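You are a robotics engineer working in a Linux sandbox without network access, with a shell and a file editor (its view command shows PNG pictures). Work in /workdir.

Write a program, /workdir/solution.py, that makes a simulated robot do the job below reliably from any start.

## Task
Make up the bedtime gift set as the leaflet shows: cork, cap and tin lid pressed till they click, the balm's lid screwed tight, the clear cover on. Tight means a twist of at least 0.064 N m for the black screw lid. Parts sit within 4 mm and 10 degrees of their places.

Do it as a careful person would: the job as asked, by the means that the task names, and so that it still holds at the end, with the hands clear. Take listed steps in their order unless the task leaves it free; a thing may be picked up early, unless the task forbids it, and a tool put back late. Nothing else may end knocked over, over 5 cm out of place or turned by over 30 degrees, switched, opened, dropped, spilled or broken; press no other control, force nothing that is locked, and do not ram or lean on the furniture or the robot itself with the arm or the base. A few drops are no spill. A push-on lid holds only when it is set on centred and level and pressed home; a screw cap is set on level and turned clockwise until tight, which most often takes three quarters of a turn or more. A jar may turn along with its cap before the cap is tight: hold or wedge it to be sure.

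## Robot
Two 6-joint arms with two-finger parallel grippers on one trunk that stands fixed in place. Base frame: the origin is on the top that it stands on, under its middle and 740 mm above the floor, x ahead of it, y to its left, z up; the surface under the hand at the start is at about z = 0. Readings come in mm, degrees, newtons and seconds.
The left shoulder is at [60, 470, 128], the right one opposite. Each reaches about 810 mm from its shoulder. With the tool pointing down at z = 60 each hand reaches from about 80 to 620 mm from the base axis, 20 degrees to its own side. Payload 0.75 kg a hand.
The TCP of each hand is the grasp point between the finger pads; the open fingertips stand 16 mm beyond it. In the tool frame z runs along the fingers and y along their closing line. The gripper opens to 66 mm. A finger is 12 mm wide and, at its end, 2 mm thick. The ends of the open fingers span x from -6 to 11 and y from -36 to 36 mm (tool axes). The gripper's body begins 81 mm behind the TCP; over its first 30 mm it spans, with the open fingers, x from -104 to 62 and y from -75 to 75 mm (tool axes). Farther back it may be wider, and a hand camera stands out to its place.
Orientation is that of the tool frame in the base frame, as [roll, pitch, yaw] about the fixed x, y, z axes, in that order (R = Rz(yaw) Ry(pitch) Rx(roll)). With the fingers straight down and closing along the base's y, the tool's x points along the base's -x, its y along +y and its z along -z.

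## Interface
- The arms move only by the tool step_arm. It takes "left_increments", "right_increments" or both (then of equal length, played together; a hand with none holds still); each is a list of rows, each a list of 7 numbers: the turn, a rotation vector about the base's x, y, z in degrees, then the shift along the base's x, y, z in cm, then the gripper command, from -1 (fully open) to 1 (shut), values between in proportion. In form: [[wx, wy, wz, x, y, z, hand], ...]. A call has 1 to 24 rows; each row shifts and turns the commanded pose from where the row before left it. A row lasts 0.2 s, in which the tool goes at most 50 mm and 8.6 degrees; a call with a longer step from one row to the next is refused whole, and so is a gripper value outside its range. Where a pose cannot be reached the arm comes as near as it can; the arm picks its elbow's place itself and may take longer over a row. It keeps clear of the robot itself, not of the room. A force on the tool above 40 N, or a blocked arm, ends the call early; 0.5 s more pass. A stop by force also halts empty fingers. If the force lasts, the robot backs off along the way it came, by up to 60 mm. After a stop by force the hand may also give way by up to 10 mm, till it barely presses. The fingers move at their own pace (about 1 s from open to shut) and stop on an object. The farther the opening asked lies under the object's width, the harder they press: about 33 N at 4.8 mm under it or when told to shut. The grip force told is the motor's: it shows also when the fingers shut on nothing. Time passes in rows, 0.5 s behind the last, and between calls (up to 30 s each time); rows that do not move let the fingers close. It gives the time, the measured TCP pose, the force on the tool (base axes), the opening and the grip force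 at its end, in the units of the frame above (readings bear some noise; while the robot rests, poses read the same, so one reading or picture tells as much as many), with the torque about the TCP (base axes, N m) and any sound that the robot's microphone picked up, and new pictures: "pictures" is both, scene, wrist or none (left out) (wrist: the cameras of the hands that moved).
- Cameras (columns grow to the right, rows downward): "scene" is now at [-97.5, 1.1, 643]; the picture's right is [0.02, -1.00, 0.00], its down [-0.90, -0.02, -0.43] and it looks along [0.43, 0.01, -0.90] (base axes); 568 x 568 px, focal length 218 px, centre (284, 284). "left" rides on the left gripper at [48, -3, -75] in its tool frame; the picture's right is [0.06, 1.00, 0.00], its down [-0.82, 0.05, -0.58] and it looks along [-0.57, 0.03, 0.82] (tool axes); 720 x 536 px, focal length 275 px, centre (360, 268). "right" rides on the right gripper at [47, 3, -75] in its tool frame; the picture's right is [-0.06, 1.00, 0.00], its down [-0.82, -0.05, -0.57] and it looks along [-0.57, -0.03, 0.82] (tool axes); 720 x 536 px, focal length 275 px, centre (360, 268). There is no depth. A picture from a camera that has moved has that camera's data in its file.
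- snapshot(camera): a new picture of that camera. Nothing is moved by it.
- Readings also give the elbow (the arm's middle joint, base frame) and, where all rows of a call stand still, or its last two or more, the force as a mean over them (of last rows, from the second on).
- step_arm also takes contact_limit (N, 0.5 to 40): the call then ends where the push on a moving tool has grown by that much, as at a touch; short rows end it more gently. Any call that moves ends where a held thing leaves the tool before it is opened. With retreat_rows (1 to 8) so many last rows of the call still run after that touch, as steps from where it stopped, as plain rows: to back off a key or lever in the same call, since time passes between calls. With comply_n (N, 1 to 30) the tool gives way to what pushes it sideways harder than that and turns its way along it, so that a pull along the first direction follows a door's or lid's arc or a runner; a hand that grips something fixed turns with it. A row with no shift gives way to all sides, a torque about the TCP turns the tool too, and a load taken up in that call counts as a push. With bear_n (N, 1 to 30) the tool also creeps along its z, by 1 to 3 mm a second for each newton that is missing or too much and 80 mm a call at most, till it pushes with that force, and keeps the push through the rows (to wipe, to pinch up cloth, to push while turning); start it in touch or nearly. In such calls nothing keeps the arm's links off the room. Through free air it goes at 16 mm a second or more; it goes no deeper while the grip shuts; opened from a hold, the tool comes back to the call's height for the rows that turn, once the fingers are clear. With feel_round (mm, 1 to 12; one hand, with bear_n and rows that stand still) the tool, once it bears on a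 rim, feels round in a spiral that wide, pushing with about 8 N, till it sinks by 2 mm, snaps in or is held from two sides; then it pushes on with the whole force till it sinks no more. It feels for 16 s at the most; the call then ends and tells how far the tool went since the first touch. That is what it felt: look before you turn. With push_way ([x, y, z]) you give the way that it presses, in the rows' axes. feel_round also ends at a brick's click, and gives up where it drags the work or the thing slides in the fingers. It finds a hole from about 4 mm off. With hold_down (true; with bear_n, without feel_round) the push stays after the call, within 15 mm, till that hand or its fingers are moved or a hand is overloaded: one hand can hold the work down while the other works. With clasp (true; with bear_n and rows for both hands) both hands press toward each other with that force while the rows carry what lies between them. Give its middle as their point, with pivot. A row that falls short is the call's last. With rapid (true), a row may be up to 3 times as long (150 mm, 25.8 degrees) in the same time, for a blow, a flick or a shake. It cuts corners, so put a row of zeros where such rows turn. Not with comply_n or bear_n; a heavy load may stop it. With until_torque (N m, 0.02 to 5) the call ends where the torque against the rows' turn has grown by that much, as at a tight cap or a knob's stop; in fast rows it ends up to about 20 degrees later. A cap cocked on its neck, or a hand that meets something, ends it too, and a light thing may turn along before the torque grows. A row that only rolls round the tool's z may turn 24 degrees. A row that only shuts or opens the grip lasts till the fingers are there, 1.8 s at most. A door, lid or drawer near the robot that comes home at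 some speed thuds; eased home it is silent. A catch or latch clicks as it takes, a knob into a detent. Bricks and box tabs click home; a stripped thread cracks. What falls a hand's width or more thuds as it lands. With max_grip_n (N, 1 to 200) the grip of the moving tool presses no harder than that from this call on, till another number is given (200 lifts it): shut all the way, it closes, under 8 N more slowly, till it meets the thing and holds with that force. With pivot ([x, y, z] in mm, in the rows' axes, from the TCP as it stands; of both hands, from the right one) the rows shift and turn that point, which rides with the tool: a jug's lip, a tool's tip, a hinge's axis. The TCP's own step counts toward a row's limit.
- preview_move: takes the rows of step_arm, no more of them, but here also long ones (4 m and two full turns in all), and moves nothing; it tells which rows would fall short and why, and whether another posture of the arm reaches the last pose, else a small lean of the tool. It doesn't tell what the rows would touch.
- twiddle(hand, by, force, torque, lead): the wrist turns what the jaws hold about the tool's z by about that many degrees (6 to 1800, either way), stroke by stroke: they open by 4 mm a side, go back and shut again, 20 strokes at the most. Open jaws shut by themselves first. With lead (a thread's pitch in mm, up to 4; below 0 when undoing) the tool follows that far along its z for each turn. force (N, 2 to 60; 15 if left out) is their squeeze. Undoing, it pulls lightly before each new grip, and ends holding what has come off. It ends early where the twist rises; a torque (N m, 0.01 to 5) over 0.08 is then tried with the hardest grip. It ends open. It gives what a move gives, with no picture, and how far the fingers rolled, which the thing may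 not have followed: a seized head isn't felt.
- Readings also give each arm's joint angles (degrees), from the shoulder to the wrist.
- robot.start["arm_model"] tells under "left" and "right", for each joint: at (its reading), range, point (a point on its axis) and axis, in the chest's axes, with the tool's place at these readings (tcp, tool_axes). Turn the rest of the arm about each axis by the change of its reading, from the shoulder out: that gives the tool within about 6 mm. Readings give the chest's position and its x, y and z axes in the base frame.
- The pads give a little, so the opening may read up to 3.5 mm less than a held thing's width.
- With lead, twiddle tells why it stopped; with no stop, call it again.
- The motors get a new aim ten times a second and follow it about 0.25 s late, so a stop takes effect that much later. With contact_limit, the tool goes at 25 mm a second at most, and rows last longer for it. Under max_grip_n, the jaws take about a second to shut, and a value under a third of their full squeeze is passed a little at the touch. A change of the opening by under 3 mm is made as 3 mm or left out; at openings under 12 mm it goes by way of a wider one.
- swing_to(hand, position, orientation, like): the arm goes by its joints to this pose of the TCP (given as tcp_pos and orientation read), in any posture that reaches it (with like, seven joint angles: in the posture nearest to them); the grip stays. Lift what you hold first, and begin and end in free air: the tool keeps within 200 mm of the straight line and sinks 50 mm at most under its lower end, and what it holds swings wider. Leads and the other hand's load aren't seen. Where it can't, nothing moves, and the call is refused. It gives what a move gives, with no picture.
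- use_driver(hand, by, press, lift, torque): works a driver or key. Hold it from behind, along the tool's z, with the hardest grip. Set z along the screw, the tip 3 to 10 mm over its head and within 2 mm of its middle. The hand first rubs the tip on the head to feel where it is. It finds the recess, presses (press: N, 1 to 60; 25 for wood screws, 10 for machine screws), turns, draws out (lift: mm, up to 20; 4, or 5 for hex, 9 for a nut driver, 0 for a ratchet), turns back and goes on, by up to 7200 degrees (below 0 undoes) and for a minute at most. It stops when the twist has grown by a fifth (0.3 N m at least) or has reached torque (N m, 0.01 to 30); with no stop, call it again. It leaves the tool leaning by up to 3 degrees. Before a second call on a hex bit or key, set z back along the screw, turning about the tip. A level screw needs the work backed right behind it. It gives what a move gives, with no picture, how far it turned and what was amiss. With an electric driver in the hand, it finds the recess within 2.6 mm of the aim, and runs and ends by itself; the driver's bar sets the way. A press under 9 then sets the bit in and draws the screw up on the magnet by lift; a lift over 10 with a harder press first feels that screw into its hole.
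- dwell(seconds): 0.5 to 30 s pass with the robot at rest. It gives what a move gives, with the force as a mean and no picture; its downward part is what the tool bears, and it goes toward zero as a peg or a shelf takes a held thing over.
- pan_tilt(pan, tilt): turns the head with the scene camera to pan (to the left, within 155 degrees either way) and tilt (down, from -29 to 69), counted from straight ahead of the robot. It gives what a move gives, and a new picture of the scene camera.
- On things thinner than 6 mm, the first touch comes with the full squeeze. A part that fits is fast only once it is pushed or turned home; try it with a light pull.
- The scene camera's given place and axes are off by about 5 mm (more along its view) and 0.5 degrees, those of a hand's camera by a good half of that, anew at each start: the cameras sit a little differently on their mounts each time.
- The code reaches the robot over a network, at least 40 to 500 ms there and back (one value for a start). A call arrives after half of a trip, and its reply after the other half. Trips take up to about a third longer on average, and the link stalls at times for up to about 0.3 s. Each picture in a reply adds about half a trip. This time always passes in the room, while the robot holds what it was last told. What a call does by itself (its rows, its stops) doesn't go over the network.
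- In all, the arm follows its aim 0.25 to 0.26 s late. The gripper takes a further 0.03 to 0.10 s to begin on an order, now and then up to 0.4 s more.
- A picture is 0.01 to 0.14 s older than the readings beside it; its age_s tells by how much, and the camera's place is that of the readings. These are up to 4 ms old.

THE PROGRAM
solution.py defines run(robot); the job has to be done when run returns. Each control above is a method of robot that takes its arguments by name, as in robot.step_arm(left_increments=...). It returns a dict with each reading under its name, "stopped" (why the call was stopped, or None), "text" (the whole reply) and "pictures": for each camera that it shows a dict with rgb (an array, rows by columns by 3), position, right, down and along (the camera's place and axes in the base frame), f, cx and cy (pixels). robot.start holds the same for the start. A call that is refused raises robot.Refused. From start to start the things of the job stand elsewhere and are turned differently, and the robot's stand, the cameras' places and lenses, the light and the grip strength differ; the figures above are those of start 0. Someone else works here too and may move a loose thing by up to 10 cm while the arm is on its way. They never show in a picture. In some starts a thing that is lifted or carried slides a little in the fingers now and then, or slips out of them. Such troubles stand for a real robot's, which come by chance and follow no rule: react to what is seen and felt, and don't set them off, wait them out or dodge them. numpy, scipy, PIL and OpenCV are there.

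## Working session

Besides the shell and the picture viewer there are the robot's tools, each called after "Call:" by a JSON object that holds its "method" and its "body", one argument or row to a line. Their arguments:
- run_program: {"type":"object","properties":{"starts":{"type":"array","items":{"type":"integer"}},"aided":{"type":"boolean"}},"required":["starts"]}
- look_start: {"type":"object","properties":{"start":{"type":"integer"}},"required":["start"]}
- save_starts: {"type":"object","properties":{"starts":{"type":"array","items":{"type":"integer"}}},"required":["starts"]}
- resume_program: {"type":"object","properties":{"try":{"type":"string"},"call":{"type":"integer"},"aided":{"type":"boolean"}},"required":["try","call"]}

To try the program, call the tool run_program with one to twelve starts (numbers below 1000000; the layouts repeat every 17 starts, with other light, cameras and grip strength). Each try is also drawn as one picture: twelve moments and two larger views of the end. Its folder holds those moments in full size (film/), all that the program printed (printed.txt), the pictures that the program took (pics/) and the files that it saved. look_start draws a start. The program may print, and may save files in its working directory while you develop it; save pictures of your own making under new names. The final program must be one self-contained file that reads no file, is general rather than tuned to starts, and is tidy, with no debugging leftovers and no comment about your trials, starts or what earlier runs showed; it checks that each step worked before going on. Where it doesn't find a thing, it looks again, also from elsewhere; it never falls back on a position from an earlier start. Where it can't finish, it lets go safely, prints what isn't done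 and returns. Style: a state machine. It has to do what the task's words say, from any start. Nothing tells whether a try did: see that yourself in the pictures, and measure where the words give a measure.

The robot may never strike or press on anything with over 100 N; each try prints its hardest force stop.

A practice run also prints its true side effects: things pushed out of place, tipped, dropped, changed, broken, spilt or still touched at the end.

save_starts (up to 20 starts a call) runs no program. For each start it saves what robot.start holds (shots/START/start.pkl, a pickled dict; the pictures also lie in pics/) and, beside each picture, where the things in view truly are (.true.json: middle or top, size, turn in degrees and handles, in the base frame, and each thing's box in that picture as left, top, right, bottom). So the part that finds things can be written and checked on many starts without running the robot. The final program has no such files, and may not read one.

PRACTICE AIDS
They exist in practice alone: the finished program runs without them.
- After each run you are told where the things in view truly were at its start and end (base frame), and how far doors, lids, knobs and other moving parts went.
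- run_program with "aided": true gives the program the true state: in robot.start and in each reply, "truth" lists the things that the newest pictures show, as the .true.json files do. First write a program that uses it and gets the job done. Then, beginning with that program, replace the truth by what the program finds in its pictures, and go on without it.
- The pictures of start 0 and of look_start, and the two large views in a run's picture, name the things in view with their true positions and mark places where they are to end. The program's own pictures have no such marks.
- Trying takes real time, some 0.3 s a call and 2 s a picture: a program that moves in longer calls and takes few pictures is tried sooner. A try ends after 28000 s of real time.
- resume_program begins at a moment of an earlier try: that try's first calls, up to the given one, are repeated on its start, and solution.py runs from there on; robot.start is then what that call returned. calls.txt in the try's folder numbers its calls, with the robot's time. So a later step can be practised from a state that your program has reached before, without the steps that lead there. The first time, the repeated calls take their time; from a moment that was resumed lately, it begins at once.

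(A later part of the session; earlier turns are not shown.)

Call:
{"method": "run_program", "body": {
  "starts": [144,145,146,147,148,149,150,151,152,153,154,155]
}}

```text
start 144: the program ran to its end; ended at 703 s after 285 calls; force stops 0; side effects: none; picture: runs/039_start144/film.png
truly, at the start (base frame, mm): purple gift box base middle [248.0, -59.0, 17.0], turned -72.0 degrees; pink foam insert middle [219.0, 283.0, 22.0], turned -100.0 degrees; bath salts jar middle [448.0, -472.0, 44.0], turned -90.0 degrees; pillow mist bottle middle [449.0, -387.0, 57.0], turned -90.0 degrees; travel candle tin middle [444.0, -307.0, 36.0], turned -90.0 degrees; purple roll-on oil middle [313.0, -476.0, 47.0], turned -90.0 degrees; green roll-on oil middle [379.0, -297.0, 47.0], turned -90.0 degrees; square balm jar middle [381.0, -427.0, 35.0], turned -82.0 degrees; teal tea caddy middle [379.0, -360.0, 42.0], turned -96.0 degrees; clear gift cover middle [385.0, 253.0, 73.0], turned -100.0 degrees; cork stopper middle [248.0, -471.0, 22.0], turned 90.0 degrees; white spray cap middle [249.0, -356.0, 25.0], turned 90.0 degrees; copper tin lid middle [314.0, -301.0, 18.0], turned 90.0 degrees; black screw lid middle [309.0, -401.0, 19.0], turned 90.0 degrees; gift goods board middle [349.0, -386.0, 6.0], turned -90.0 degrees; gift packaging board middle [306.0, 267.0, 6.0], turned -100.0 degrees
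truly, at the end (base frame, mm): purple gift box base middle [246.0, -61.0, 17.0], turned -73.0 degrees; pink foam insert middle [245.0, -60.0, 16.0], turned -73.0 degrees; bath salts jar middle [256.0, 12.0, 38.0], turned -73.0 degrees; pillow mist bottle middle [277.0, -48.0, 51.0], turned -73.0 degrees; travel candle tin middle [294.0, -112.0, 30.0], turned -75.0 degrees; purple roll-on oil middle [188.0, 2.0, 41.0], turned -72.0 degrees; green roll-on oil middle [200.0, -39.0, 41.0], turned -73.0 degrees; square balm jar middle [217.0, -88.0, 29.0], turned -73.0 degrees; teal tea caddy middle [233.0, -140.0, 36.0], turned -73.0 degrees; clear gift cover middle [247.0, -61.0, 67.0], turned -73.0 degrees; cork stopper middle [256.0, 12.0, 73.0], turned 159.0 degrees; white spray cap middle [277.0, -48.0, 88.0], turned 123.0 degrees; copper tin lid middle [294.0, -112.0, 52.0], turned 166.0 degrees; black screw lid middle [217.0, -88.0, 49.0], turned -29.0 degrees; gift goods board middle [349.0, -386.0, 6.0], turned -90.0 degrees; gift packaging board middle [306.0, 267.0, 6.0], turned -100.0 degrees
The green roll-on has slid in the fingers; it is taken anew.
The gift set is made up.

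start 145: the program ran to its end; ended at 741 s after 280 calls; force stops 0; side effects: none; picture: runs/039_start145/film.png
truly, at the start (base frame, mm): purple gift box base middle [256.0, -53.0, 17.0], turned -95.0 degrees; pink foam insert middle [208.0, 228.0, 22.0], turned -92.0 degrees; bath salts jar middle [429.0, -426.0, 44.0], turned -87.0 degrees; pillow mist bottle middle [425.0, -341.0, 57.0], turned -87.0 degrees; travel candle tin middle [416.0, -262.0, 36.0], turned -87.0 degrees; purple roll-on oil middle [294.0, -438.0, 47.0], turned -87.0 degrees; green roll-on oil middle [351.0, -255.0, 47.0], turned -87.0 degrees; square balm jar middle [359.0, -385.0, 35.0], turned -79.0 degrees; teal tea caddy middle [354.0, -318.0, 42.0], turned -93.0 degrees; clear gift cover middle [375.0, 222.0, 73.0], turned -92.0 degrees; cork stopper middle [229.0, -436.0, 22.0], turned 93.0 degrees; white spray cap middle [224.0, -321.0, 25.0], turned 93.0 degrees; copper tin lid middle [286.0, -263.0, 18.0], turned 93.0 degrees; black screw lid middle [286.0, -363.0, 19.0], turned 93.0 degrees; gift goods board middle [325.0, -346.0, 6.0], turned -87.0 degrees; gift packaging board middle [295.0, 225.0, 6.0], turned -92.0 degrees
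truly, at the end (base frame, mm): purple gift box base middle [253.0, -52.0, 17.0], turned -99.0 degrees; pink foam insert middle [253.0, -53.0, 16.0], turned -99.0 degrees; bath salts jar middle [294.0, 7.0, 38.0], turned -98.0 degrees; pillow mist bottle middle [287.0, -57.0, 51.0], turned -99.0 degrees; travel candle tin middle [273.0, -120.0, 30.0], turned -99.0 degrees; purple roll-on oil middle [229.0, 28.0, 41.0], turned -100.0 degrees; green roll-on oil middle [222.0, -13.0, 41.0], turned -99.0 degrees; square balm jar middle [215.0, -66.0, 29.0], turned -102.0 degrees; teal tea caddy middle [207.0, -119.0, 36.0], turned -99.0 degrees; clear gift cover middle [254.0, -54.0, 67.0], turned -99.0 degrees; cork stopper middle [294.0, 7.0, 73.0], turned 143.0 degrees; white spray cap middle [287.0, -57.0, 88.0], turned 60.0 degrees; copper tin lid middle [273.0, -120.0, 52.0], turned 126.0 degrees; black screw lid middle [215.0, -66.0, 49.0], turned -27.0 degrees; gift goods board middle [325.0, -346.0, 6.0], turned -87.0 degrees; gift packaging board middle [295.0, 225.0, 6.0], turned -92.0 degrees
grasp: the spray cap is not between the fingers
The gift set is made up.

start 146: the program ran to its end; ended at 703 s after 278 calls; force stops 0; side effects: none; picture: runs/039_start146/film.png
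truly, at the start (base frame, mm): purple gift box base middle [246.0, 2.0, 17.0], turned -106.0 degrees; pink foam insert middle [240.0, 362.0, 22.0], turned -97.0 degrees; bath salts jar middle [428.0, -441.0, 44.0], turned -94.0 degrees; pillow mist bottle middle [434.0, -356.0, 57.0], turned -94.0 degrees; travel candle tin middle [434.0, -276.0, 36.0], turned -94.0 degrees; purple roll-on oil middle [293.0, -437.0, 47.0], turned -94.0 degrees; green roll-on oil middle [370.0, -262.0, 47.0], turned -94.0 degrees; square balm jar middle [363.0, -392.0, 35.0], turned -86.0 degrees; teal tea caddy middle [366.0, -325.0, 42.0], turned -99.0 degrees; clear gift cover middle [407.0, 343.0, 73.0], turned -97.0 degrees; cork stopper middle [229.0, -428.0, 22.0], turned 86.0 degrees; white spray cap middle [236.0, -313.0, 25.0], turned 86.0 degrees; copper tin lid middle [305.0, -263.0, 18.0], turned 86.0 degrees; black screw lid middle [293.0, -362.0, 19.0], turned 86.0 degrees; gift set leaflet middle [600.0, -30.0, 133.0], turned -90.0 degrees; gift goods board middle [334.0, -350.0, 6.0], turned -94.0 degrees
truly, at the end (base frame, mm): purple gift box base middle [238.0, 0.0, 17.0], turned -110.0 degrees; pink foam insert middle [238.0, -1.0, 16.0], turned -111.0 degrees; bath salts jar middle [290.0, 51.0, 38.0], turned -112.0 degrees; pillow mist bottle middle [270.0, -10.0, 51.0], turned -112.0 degrees; travel candle tin middle [244.0, -70.0, 30.0], turned -111.0 degrees; purple roll-on oil middle [231.0, 84.0, 41.0], turned -102.0 degrees; green roll-on oil middle [215.0, 44.0, 41.0], turned -111.0 degrees; square balm jar middle [199.0, -6.0, 29.0], turned -112.0 degrees; teal tea caddy middle [179.0, -57.0, 36.0], turned -111.0 degrees; clear gift cover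 middle [237.0, 2.0, 67.0], turned -110.0 degrees; cork stopper middle [290.0, 51.0, 73.0], turned 129.0 degrees; white spray cap middle [270.0, -10.0, 88.0], turned 114.0 degrees; copper tin lid middle [244.0, -70.0, 52.0], turned -156.0 degrees; black screw lid middle [199.0, -6.0, 49.0], turned -67.0 degrees; gift goods board middle [334.0, -350.0, 6.0], turned -94.0 degrees; gift packaging board middle [327.0, 352.0, 6.0], turned -97.0 degrees
The gift set is made up.

start 147: the program ran to its end; ended at 660 s after 270 calls; force stops 0; side effects: none; picture: runs/039_start147/film.png
truly, at the start (base frame, mm): purple gift box base middle [280.0, -47.0, 17.0], turned -87.0 degrees; pink foam insert middle [220.0, 267.0, 22.0], turned -94.0 degrees; bath salts jar middle [427.0, -430.0, 44.0], turned -91.0 degrees; pillow mist bottle middle [428.0, -345.0, 57.0], turned -91.0 degrees; travel candle tin middle [424.0, -265.0, 36.0], turned -91.0 degrees; purple roll-on oil middle [292.0, -434.0, 47.0], turned -91.0 degrees; green roll-on oil middle [359.0, -255.0, 47.0], turned -91.0 degrees; square balm jar middle [359.0, -385.0, 35.0], turned -83.0 degrees; teal tea caddy middle [358.0, -318.0, 42.0], turned -96.0 degrees; clear gift cover middle [388.0, 256.0, 73.0], turned -94.0 degrees; cork stopper middle [227.0, -428.0, 22.0], turned 89.0 degrees; white spray cap middle [228.0, -313.0, 25.0], turned 89.0 degrees; copper tin lid middle [294.0, -259.0, 18.0], turned 89.0 degrees; black screw lid middle [288.0, -359.0, 19.0], turned 89.0 degrees; gift set leaflet middle [600.0, -30.0, 133.0], turned -90.0 degrees; gift packaging board middle [308.0, 261.0, 6.0], turned -94.0 degrees
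truly, at the end (base frame, mm): purple gift box base middle [277.0, -49.0, 17.0], turned -89.0 degrees; pink foam insert middle [277.0, -49.0, 16.0], turned -89.0 degrees; bath salts jar middle [306.0, 17.0, 38.0], turned -88.0 degrees; pillow mist bottle middle [311.0, -46.0, 51.0], turned -88.0 degrees; travel candle tin middle [308.0, -111.0, 30.0], turned -87.0 degrees; purple roll-on oil middle [240.0, 27.0, 41.0], turned -88.0 degrees; green roll-on oil middle [240.0, -16.0, 41.0], turned -88.0 degrees; square balm jar middle [242.0, -68.0, 29.0], turned -90.0 degrees; teal tea caddy middle [244.0, -122.0, 36.0], turned -89.0 degrees; clear gift cover middle [279.0, -51.0, 67.0], turned -89.0 degrees; cork stopper middle [306.0, 17.0, 73.0], turned 109.0 degrees; white spray cap middle [311.0, -46.0, 88.0], turned 106.0 degrees; copper tin lid middle [308.0, -111.0, 52.0], turned 123.0 degrees; black screw lid middle [242.0, -68.0, 49.0], turned -76.0 degrees; gift goods board middle [328.0, -344.0, 6.0], turned -91.0 degrees; gift packaging board middle [308.0, 261.0, 6.0], turned -94.0 degrees
regrip: the fingers do not get round the screw lid
The gift set is made up.

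start 148: the program ran to its end; ended at 748 s after 309 calls; force stops 0; side effects: none; picture: runs/039_start148/film.png
truly, at the start (base frame, mm): purple gift box base middle [309.0, -12.0, 17.0], turned -95.0 degrees; pink foam insert middle [250.0, 333.0, 22.0], turned -87.0 degrees; bath salts jar middle [420.0, -448.0, 44.0], turned -94.0 degrees; pillow mist bottle middle [427.0, -363.0, 57.0], turned -94.0 degrees; travel candle tin middle [428.0, -283.0, 36.0], turned -94.0 degrees; purple roll-on oil middle [285.0, -442.0, 47.0], turned -94.0 degrees; green roll-on oil middle [364.0, -268.0, 47.0], turned -94.0 degrees; square balm jar middle [356.0, -397.0, 35.0], turned -86.0 degrees; teal tea caddy middle [359.0, -330.0, 42.0], turned -100.0 degrees; clear gift cover middle [417.0, 341.0, 73.0], turned -87.0 degrees; cork stopper middle [221.0, -432.0, 22.0], turned 86.0 degrees; white spray cap middle [230.0, -317.0, 25.0], turned 86.0 degrees; copper tin lid middle [299.0, -268.0, 18.0], turned 86.0 degrees; black screw lid middle [286.0, -367.0, 19.0], turned 86.0 degrees; gift goods board middle [327.0, -355.0, 6.0], turned -94.0 degrees; gift set leaflet middle [600.0, -30.0, 133.0], turned -90.0 degrees
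truly, at the end (base frame, mm): purple gift box base middle [306.0, -11.0, 17.0], turned -97.0 degrees; pink foam insert middle [307.0, -10.0, 16.0], turned -97.0 degrees; bath salts jar middle [346.0, 51.0, 38.0], turned -93.0 degrees; pillow mist bottle middle [340.0, -13.0, 51.0], turned -96.0 degrees; travel candle tin middle [329.0, -77.0, 30.0], turned -96.0 degrees; purple roll-on oil middle [280.0, 70.0, 41.0], turned -95.0 degrees; green roll-on oil middle [274.0, 27.0, 41.0], turned -96.0 degrees; square balm jar middle [270.0, -25.0, 29.0], turned -99.0 degrees; teal tea caddy middle [263.0, -79.0, 36.0], turned -97.0 degrees; clear gift cover middle [308.0, -13.0, 67.0], turned -97.0 degrees; cork stopper middle [346.0, 51.0, 73.0], turned -1.0 degrees; white spray cap middle [340.0, -13.0, 88.0], turned 40.0 degrees; copper tin lid middle [329.0, -77.0, 52.0], turned 70.0 degrees; black screw lid middle [270.0, -25.0, 49.0], turned -67.0 degrees; gift packaging board middle [337.0, 337.0, 6.0], turned -87.0 degrees; gift goods board middle [327.0, -355.0, 6.0], turned -94.0 degrees
grasp: the spray cap is not between the fingers
The gift set is made up.

start 149: the program ran to its end; ended at 703 s after 287 calls; force stops 0; side effects: none; picture: runs/039_start149/film.png
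truly, at the start (base frame, mm): purple gift box base middle [263.0, 58.0, 17.0], turned -76.0 degrees; pink foam insert middle [245.0, 347.0, 22.0], turned -89.0 degrees; bath salts jar middle [438.0, -460.0, 44.0], turned -92.0 degrees; pillow mist bottle middle [441.0, -375.0, 57.0], turned -92.0 degrees; travel candle tin middle [439.0, -295.0, 36.0], turned -92.0 degrees; purple roll-on oil middle [303.0, -461.0, 47.0], turned -92.0 degrees; green roll-on oil middle [374.0, -283.0, 47.0], turned -92.0 degrees; square balm jar middle [372.0, -413.0, 35.0], turned -84.0 degrees; teal tea caddy middle [372.0, -346.0, 42.0], turned -97.0 degrees; clear gift cover middle [413.0, 351.0, 73.0], turned -89.0 degrees; cork stopper middle [239.0, -454.0, 22.0], turned 88.0 degrees; white spray cap middle [242.0, -339.0, 25.0], turned 88.0 degrees; copper tin lid middle [309.0, -286.0, 18.0], turned 88.0 degrees; black screw lid middle [301.0, -386.0, 19.0], turned 88.0 degrees; gift set leaflet middle [574.0, -14.0, 133.0], turned -90.0 degrees; gift goods board middle [341.0, -372.0, 6.0], turned -92.0 degrees
truly, at the end (base frame, mm): purple gift box base middle [258.0, 57.0, 17.0], turned -77.0 degrees; pink foam insert middle [259.0, 58.0, 16.0], turned -77.0 degrees; bath salts jar middle [276.0, 128.0, 38.0], turned -78.0 degrees; pillow mist bottle middle [292.0, 67.0, 51.0], turned -77.0 degrees; travel candle tin middle [302.0, 2.0, 30.0], turned -78.0 degrees; purple roll-on oil middle [207.0, 125.0, 41.0], turned -78.0 degrees; green roll-on oil middle [216.0, 83.0, 41.0], turned -78.0 degrees; square balm jar middle [229.0, 31.0, 29.0], turned -78.0 degrees; teal tea caddy middle [240.0, -22.0, 36.0], turned -78.0 degrees; clear gift cover middle [258.0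, 55.0, 67.0], turned -77.0 degrees; cork stopper middle [276.0, 128.0, 73.0], turned -107.0 degrees; white spray cap middle [292.0, 67.0, 88.0], turned 120.0 degrees; copper tin lid middle [302.0, 2.0, 52.0], turned 133.0 degrees; black screw lid middle [229.0, 31.0, 49.0], turned -18.0 degrees; gift goods board middle [341.0, -372.0, 6.0], turned -92.0 degrees; gift packaging board middle [333.0, 349.0, 6.0], turned -89.0 degrees
The candle tin has slid in the fingers; it is taken anew.
The gift set is made up.

start 150: the program ran to its end; ended at 765 s after 306 calls; force stops 0; side effects: none; picture: runs/039_start150/film.png
truly, at the start (base frame, mm): purple gift box base middle [259.0, -85.0, 17.0], turned -87.0 degrees; pink foam insert middle [219.0, 280.0, 22.0], turned -102.0 degrees; bath salts jar middle [416.0, -475.0, 44.0], turned -97.0 degrees; pillow mist bottle middle [427.0, -391.0, 57.0], turned -97.0 degrees; travel candle tin middle [432.0, -311.0, 36.0], turned -97.0 degrees; purple roll-on oil middle [282.0, -463.0, 47.0], turned -97.0 degrees; green roll-on oil middle [369.0, -293.0, 47.0], turned -97.0 degrees; square balm jar middle [354.0, -422.0, 35.0], turned -89.0 degrees; teal tea caddy middle [361.0, -355.0, 42.0], turned -103.0 degrees; clear gift cover middle [384.0, 245.0, 73.0], turned -102.0 degrees; cork stopper middle [218.0, -450.0, 22.0], turned 83.0 degrees; white spray cap middle [232.0, -336.0, 25.0], turned 83.0 degrees; copper tin lid middle [304.0, -289.0, 18.0], turned 83.0 degrees; black screw lid middle [286.0, -388.0, 19.0], turned 83.0 degrees; gift goods board middle [328.0, -378.0, 6.0], turned -97.0 degrees; gift set leaflet middle [600.0, -30.0, 133.0], turned -90.0 degrees
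truly, at the end (base frame, mm): purple gift box base middle [253.0, -88.0, 17.0], turned -88.0 degrees; pink foam insert middle [252.0, -89.0, 16.0], turned -88.0 degrees; bath salts jar middle [282.0, -22.0, 38.0], turned -88.0 degrees; pillow mist bottle middle [287.0, -85.0, 51.0], turned -88.0 degrees; travel candle tin middle [285.0, -151.0, 30.0], turned -89.0 degrees; purple roll-on oil middle [213.0, -14.0, 41.0], turned -89.0 degrees; green roll-on oil middle [214.0, -56.0, 41.0], turned -88.0 degrees; square balm jar middle [218.0, -109.0, 29.0], turned -91.0 degrees; teal tea caddy middle [220.0, -163.0, 36.0], turned -89.0 degrees; clear gift cover middle [255.0, -89.0, 67.0], turned -88.0 degrees; cork stopper middle [282.0, -22.0, 73.0], turned 138.0 degrees; white spray cap middle [287.0, -85.0, 88.0], turned 107.0 degrees; copper tin lid middle [285.0, -151.0, 52.0], turned 136.0 degrees; black screw lid middle [218.0, -109.0, 49.0], turned -76.0 degrees; gift goods board middle [328.0, -378.0, 6.0], turned -97.0 degrees; gift packaging board middle [305.0, 261.0, 6.0], turned -102.0 degrees
regrip: the fingers do not get round the screw lid
regrip: the fingers do not get round the screw lid
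The gift set is made up.

start 151: the program ran to its end; ended at 815 s after 301 calls; force stops 0; side effects: none; picture: runs/039_start151/film.png
truly, at the start (base frame, mm): purple gift box base middle [248.0, -80.0, 17.0], turned -107.0 degrees; pink foam insert middle [232.0, 236.0, 22.0], turned -89.0 degrees; bath salts jar middle [428.0, -475.0, 44.0], turned -91.0 degrees; pillow mist bottle middle [431.0, -390.0, 57.0], turned -91.0 degrees; travel candle tin middle [428.0, -310.0, 36.0], turned -91.0 degrees; purple roll-on oil middle [293.0, -476.0, 47.0], turned -91.0 degrees; green roll-on oil middle [363.0, -298.0, 47.0], turned -91.0 degrees; square balm jar middle [362.0, -428.0, 35.0], turned -83.0 degrees; teal tea caddy middle [361.0, -361.0, 42.0], turned -97.0 degrees; clear gift cover middle [400.0, 240.0, 73.0], turned -89.0 degrees; cork stopper middle [229.0, -470.0, 22.0], turned 89.0 degrees; white spray cap middle [231.0, -355.0, 25.0], turned 89.0 degrees; copper tin lid middle [298.0, -301.0, 18.0], turned 89.0 degrees; black screw lid middle [290.0, -401.0, 19.0], turned 89.0 degrees; gift packaging board middle [320.0, 238.0, 6.0], turned -89.0 degrees; gift set leaflet middle [600.0, -30.0, 133.0], turned -90.0 degrees
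truly, at the end (base frame, mm): purple gift box base middle [244.0, -79.0, 17.0], turned -109.0 degrees; pink foam insert middle [244.0, -78.0, 16.0], turned -109.0 degrees; bath salts jar middle [295.0, -25.0, 38.0], turned -106.0 degrees; pillow mist bottle middle [277.0, -86.0, 51.0], turned -108.0 degrees; travel candle tin middle [252.0, -146.0, 30.0], turned -108.0 degrees; purple roll-on oil middle [232.0, 7.0, 41.0], turned -102.0 degrees; green roll-on oil middle [219.0, -35.0, 41.0], turned -109.0 degrees; square balm jar middle [205.0, -84.0, 29.0], turned -108.0 degrees; teal tea caddy middle [188.0, -135.0, 36.0], turned -109.0 degrees; clear gift cover middle [245.0, -81.0, 67.0], turned -109.0 degrees; cork stopper middle [295.0, -25.0, 73.0], turned 173.0 degrees; white spray cap middle [277.0, -86.0, 88.0], turned 118.0 degrees; copper tin lid middle [252.0, -146.0, 52.0], turned 118.0 degrees; black screw lid middle [205.0, -84.0, 49.0], turned -19.0 degrees; gift goods board middle [331.0, -387.0, 6.0], turned -91.0 degrees; gift packaging board middle [320.0, 238.0, 6.0], turned -89.0 degrees
carry: the right arm stopped: stopped in row 6 (right hand): the held thing left the tool; the commanded pose is now the measured one
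The gift set is made up.

start 152: the program ran to its end; ended at 724 s after 284 calls; force stops 0; side effects: none; picture: runs/039_start152/film.png
truly, at the start (base frame, mm): purple gift box base middle [316.0, -60.0, 17.0], turned -67.0 degrees; pink foam insert middle [232.0, 265.0, 22.0], turned -89.0 degrees; bath salts jar middle [432.0, -476.0, 44.0], turned -94.0 degrees; pillow mist bottle middle [438.0, -391.0, 57.0], turned -94.0 degrees; travel candle tin middle [439.0, -311.0, 36.0], turned -94.0 degrees; purple roll-on oil middle [297.0, -472.0, 47.0], turned -94.0 degrees; green roll-on oil middle [374.0, -296.0, 47.0], turned -94.0 degrees; square balm jar middle [368.0, -426.0, 35.0], turned -86.0 degrees; teal tea caddy middle [370.0, -359.0, 42.0], turned -99.0 degrees; clear gift cover middle [400.0, 268.0, 73.0], turned -89.0 degrees; cork stopper middle [233.0, -462.0, 22.0], turned 86.0 degrees; white spray cap middle [241.0, -347.0, 25.0], turned 86.0 degrees; copper tin lid middle [309.0, -297.0, 18.0], turned 86.0 degrees; black screw lid middle [297.0, -396.0, 19.0], turned 86.0 degrees; gift set leaflet middle [600.0, -30.0, 133.0], turned -90.0 degrees; gift packaging board middle [320.0, 266.0, 6.0], turned -89.0 degrees
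truly, at the end (base frame, mm): purple gift box base middle [313.0, -62.0, 17.0], turned -68.0 degrees; pink foam insert middle [313.0, -61.0, 16.0], turned -68.0 degrees; bath salts jar middle [317.0, 12.0, 38.0], turned -69.0 degrees; pillow mist bottle middle [344.0, -47.0, 51.0], turned -67.0 degrees; travel candle tin middle [363.0, -109.0, 30.0], turned -69.0 degrees; purple roll-on oil middle [251.0, -4.0, 41.0], turned -69.0 degrees; green roll-on oil middle [266.0, -43.0, 41.0], turned -68.0 degrees; square balm jar middle [287.0, -91.0, 29.0], turned -71.0 degrees; teal tea caddy middle [306.0, -142.0, 36.0], turned -69.0 degrees; clear gift cover middle [311.0, -64.0, 67.0], turned -68.0 degrees; cork stopper middle [317.0, 12.0, 73.0], turned 141.0 degrees; white spray cap middle [344.0, -47.0, 88.0], turned -169.0 degrees; copper tin lid middle [363.0, -109.0, 52.0], turned 96.0 degrees; black screw lid middle [287.0, -91.0, 49.0], turned -25.0 degrees; gift goods board middle [338.0, -384.0, 6.0], turned -94.0 degrees; gift packaging board middle [320.0, 266.0, 6.0], turned -89.0 degrees
The gift set is made up.

start 153: the program ran to its end; ended at 671 s after 259 calls; force stops 0; side effects: none; picture: runs/039_start153/film.png
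truly, at the start (base frame, mm): purple gift box base middle [304.0, -73.0, 17.0], turned -82.0 degrees; pink foam insert middle [242.0, 387.0, 22.0], turned -108.0 degrees; bath salts jar middle [410.0, -458.0, 44.0], turned -99.0 degrees; pillow mist bottle middle [424.0, -374.0, 57.0], turned -99.0 degrees; travel candle tin middle [432.0, -294.0, 36.0], turned -99.0 degrees; purple roll-on oil middle [276.0, -441.0, 47.0], turned -99.0 degrees; green roll-on oil middle [369.0, -274.0, 47.0], turned -99.0 degrees; square balm jar middle [350.0, -402.0, 35.0], turned -91.0 degrees; teal tea caddy middle [359.0, -336.0, 42.0], turned -105.0 degrees; clear gift cover middle [401.0, 334.0, 73.0], turned -108.0 degrees; cork stopper middle [212.0, -425.0, 22.0], turned 81.0 degrees; white spray cap middle [231.0, -312.0, 25.0], turned 81.0 degrees; copper tin lid middle [304.0, -268.0, 18.0], turned 81.0 degrees; black screw lid middle [283.0, -366.0, 19.0], turned 81.0 degrees; gift goods board middle [325.0, -358.0, 6.0], turned -99.0 degrees; gift set leaflet middle [604.0, -33.0, 133.0], turned -90.0 degrees
truly, at the end (base frame, mm): purple gift box base middle [300.0, -75.0, 17.0], turned -83.0 degrees; pink foam insert middle [300.0, -75.0, 16.0], turned -84.0 degrees; bath salts jar middle [323.0, -6.0, 38.0], turned -75.0 degrees; pillow mist bottle middle [334.0, -69.0, 51.0], turned -73.0 degrees; travel candle tin middle [338.0, -134.0, 30.0], turned -74.0 degrees; purple roll-on oil middle [255.0, -4.0, 41.0], turned -74.0 degrees; green roll-on oil middle [260.0, -46.0, 41.0], turned -75.0 degrees; square balm jar middle [267.0, -98.0, 29.0], turned -86.0 degrees; teal tea caddy middle [274.0, -151.0, 36.0], turned -84.0 degrees; clear gift cover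 middle [302.0, -75.0, 67.0], turned -83.0 degrees; cork stopper middle [323.0, -6.0, 73.0], turned 144.0 degrees; white spray cap middle [334.0, -69.0, 88.0], turned 90.0 degrees; copper tin lid middle [338.0, -134.0, 52.0], turned 61.0 degrees; black screw lid middle [267.0, -98.0, 49.0], turned -62.0 degrees; gift goods board middle [325.0, -358.0, 6.0], turned -99.0 degrees; gift packaging board middle [325.0, 360.0, 6.0], turned -108.0 degrees
The gift set is made up.

start 154: the program ran to its end; ended at 705 s after 290 calls; force stops 0; side effects: none; picture: runs/039_start154/film.png
truly, at the start (base frame, mm): purple gift box base middle [303.0, 38.0, 17.0], turned -108.0 degrees; pink foam insert middle [237.0, 341.0, 22.0], turned -96.0 degrees; bath salts jar middle [433.0, -424.0, 44.0], turned -83.0 degrees; pillow mist bottle middle [423.0, -339.0, 57.0], turned -83.0 degrees; travel candle tin middle [409.0, -260.0, 36.0], turned -83.0 degrees; purple roll-on oil middle [300.0, -445.0, 47.0], turned -83.0 degrees; green roll-on oil middle [343.0, -258.0, 47.0], turned -83.0 degrees; square balm jar middle [361.0, -387.0, 35.0], turned -75.0 degrees; teal tea caddy middle [351.0, -321.0, 42.0], turned -89.0 degrees; clear gift cover middle [405.0, 324.0, 73.0], turned -96.0 degrees; cork stopper middle [235.0, -447.0, 22.0], turned 97.0 degrees; white spray cap middle [221.0, -333.0, 25.0], turned 97.0 degrees; copper tin lid middle [279.0, -271.0, 18.0], turned 97.0 degrees; black screw lid middle [286.0, -371.0, 19.0], turned 97.0 degrees; gift set leaflet middle [593.0, -53.0, 133.0], turned -90.0 degrees; gift goods board middle [324.0, -351.0, 6.0], turned -83.0 degrees
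truly, at the end (base frame, mm): purple gift box base middle [303.0, 37.0, 17.0], turned -108.0 degrees; pink foam insert middle [303.0, 36.0, 16.0], turned -108.0 degrees; bath salts jar middle [354.0, 90.0, 38.0], turned -108.0 degrees; pillow mist bottle middle [337.0, 28.0, 51.0], turned -108.0 degrees; travel candle tin middle [313.0, -33.0, 30.0], turned -109.0 degrees; purple roll-on oil middle [291.0, 121.0, 41.0], turned -106.0 degrees; green roll-on oil middle [279.0, 80.0, 41.0], turned -108.0 degrees; square balm jar middle [265.0, 29.0, 29.0], turned -17.0 degrees; teal tea caddy middle [247.0, -22.0, 36.0], turned -108.0 degrees; clear gift cover middle [303.0, 39.0, 67.0], turned -108.0 degrees; cork stopper middle [354.0, 90.0, 73.0], turned -13.0 degrees; white spray cap middle [337.0, 28.0, 88.0], turned 116.0 degrees; copper tin lid middle [313.0, -33.0, 52.0], turned 117.0 degrees; black screw lid middle [265.0, 29.0, 49.0], turned -18.0 degrees; gift goods board middle [324.0, -351.0, 6.0], turned -83.0 degrees; gift packaging board middle [325.0, 332.0, 6.0], turned -96.0 degrees
regrip: the fingers do not get round the screw lid
The gift set is made up.

start 155: the program ran to its end; ended at 756 s after 277 calls; force stops 0; side effects: none; picture: runs/039_start155/film.png
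truly, at the start (base frame, mm): purple gift box base middle [291.0, -63.0, 17.0], turned -96.0 degrees; pink foam insert middle [235.0, 236.0, 22.0], turned -90.0 degrees; bath salts jar middle [443.0, -425.0, 44.0], turned -84.0 degrees; pillow mist bottle middle [435.0, -340.0, 57.0], turned -84.0 degrees; travel candle tin middle [422.0, -261.0, 36.0], turned -84.0 degrees; purple roll-on oil middle [309.0, -444.0, 47.0], turned -84.0 degrees; green roll-on oil middle [356.0, -258.0, 47.0], turned -84.0 degrees; square balm jar middle [371.0, -387.0, 35.0], turned -76.0 degrees; teal tea caddy middle [362.0, -321.0, 42.0], turned -90.0 degrees; clear gift cover middle [403.0, 236.0, 73.0], turned -90.0 degrees; cork stopper middle [244.0, -445.0, 22.0], turned 96.0 degrees; white spray cap middle [233.0, -331.0, 25.0], turned 96.0 degrees; copper tin lid middle [292.0, -269.0, 18.0], turned 96.0 degrees; black screw lid middle [297.0, -369.0, 19.0], turned 96.0 degrees; gift goods board middle [335.0, -350.0, 6.0], turned -84.0 degrees; gift packaging board middle [323.0, 236.0, 6.0], turned -90.0 degrees
truly, at the end (base frame, mm): purple gift box base middle [287.0, -65.0, 17.0], turned -98.0 degrees; pink foam insert middle [286.0, -66.0, 16.0], turned -98.0 degrees; bath salts jar middle [326.0, -6.0, 38.0], turned -98.0 degrees; pillow mist bottle middle [320.0, -68.0, 51.0], turned -98.0 degrees; travel candle tin middle [307.0, -132.0, 30.0], turned -99.0 degrees; purple roll-on oil middle [260.0, 15.0, 41.0], turned -99.0 degrees; green roll-on oil middle [254.0, -27.0, 41.0], turned -98.0 degrees; square balm jar middle [248.0, -80.0, 29.0], turned -100.0 degrees; teal tea caddy middle [240.0, -133.0, 36.0], turned -98.0 degrees; clear gift cover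 middle [288.0, -66.0, 67.0], turned -98.0 degrees; cork stopper middle [326.0, -6.0, 73.0], turned 141.0 degrees; white spray cap middle [320.0, -68.0, 88.0], turned 110.0 degrees; copper tin lid middle [307.0, -132.0, 52.0], turned 81.0 degrees; black screw lid middle [248.0, -80.0, 49.0], turned -26.0 degrees; gift goods board middle [335.0, -350.0, 6.0], turned -84.0 degrees; gift packaging board middle [323.0, 236.0, 6.0], turned -90.0 degrees
grasp: the tin lid is not between the fingers
The gift set is made up.
```

```bash
cd /workdir; cmp solution.py tmp/final_039.py && echo same; cat dev/measure.py; head -c 900 tmp/m22.py; echo; ls runs/039_start154 runs/039_start154/film; cat runs/039_start154/printed.txt | cut -c1-200; ls runs/039_start154/pics | head -8; ls runs/039_start154/pics | wc -l
```

```text
same
import numpy as np
HOLES=[(31,66),(34,2),(30,-63),(-37,76),(-37,33),(-35,-19),(-35,-73)]
# box, foam, salts, mist, candle, purple, green, balm, caddy, cover : x y yaw
def report(D):
    for s,t in D.items():
        a=np.array(t.split(),float).reshape(-1,3); box,foam,cover=a[0],a[1],a[9]
        out=[]
        for ref in (foam,box):
            th=np.radians(ref[2]+90); R=np.array([[np.cos(th),-np.sin(th)],[np.sin(th),np.cos(th)]])
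            out.append(max(np.linalg.norm(p[:2]-ref[:2]-R@h) for p,h in zip(a[2:9],np.array(HOLES))))
        print(s,'goods vs foam %.1f, vs box %.1f mm; yaw %.0f deg; foam %.1f, cover %.1f mm'%(*out,np.abs((a[1:,2]-box[2]+90)%180-90).max(),np.linalg.norm(foam[:2]-box[:2]),np.linalg.norm(cover[:2]-box[:2])))
import sys; sys.path.insert(0,'dev')
from measure import report
report({
70:"285 -62 -97 285 -63 -97 325 -1 -97 320 -65 -97 308 -129 -97 258 17 -97 253 -25 -98 248 -77 -98 241 -131 -97 286 -63 -97",
72:"312 29 -99 312 29 -98 352 91 -99 346 27 -98 333 -37 -100 286 110 -101 280 66 -101 275 15 -99 267 -38 -99 313 29 -98",
75:"256 -57 -76 255 -58 -76 269 14 -76 287 -48 -76 298 -112 -76 202 8 -75 211 -34 -75 226 -85 -79 238 -137 -76 256 -57 -77",
76:"244 -65 -75 244 -66 -76 257 6 -75 277 -56 -75 289 -120 -77 190 -1 -75 199 -42 -76 214 -92 -76 228 -145 -76 245 -65 -75",
83:"245 -83 -108 244 -83 -108 294 -30 -109 277 -91 -107 253 -153 -108 233 1 -108 219 -41 -115 205 -90 -111 188 -141 -108 246 -85 -108",
87:"285 -65 -98 285 -65 -99 326 -3 -98 318 -67 -98 306 -132 -98 260 16 -99 254 -27 -99 248 -79 -101 239 -131 -98 286 -66 -98",
89:"313 26 -97 313 27 -97 353 88 -98 347 24 -96 336 -40 -94 285 10
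runs/039_start154:
calls.txt
film
film.png
pics
printed.txt
solution.py

runs/039_start154/film:
00_0s.png
01_37s.png
02_68s.png
03_105s.png
04_136s.png
05_174s.png
06_221s.png
07_274s.png
08_342s.png
09_473s.png
10_583s.png
11_705s.png
regrip: the fingers do not get round the screw lid
The gift set is made up.
000_left.json
000_left.png
000_right.json
000_right.png
000_scene.json
000_scene.png
006_scene.json
006_scene.png
288
```

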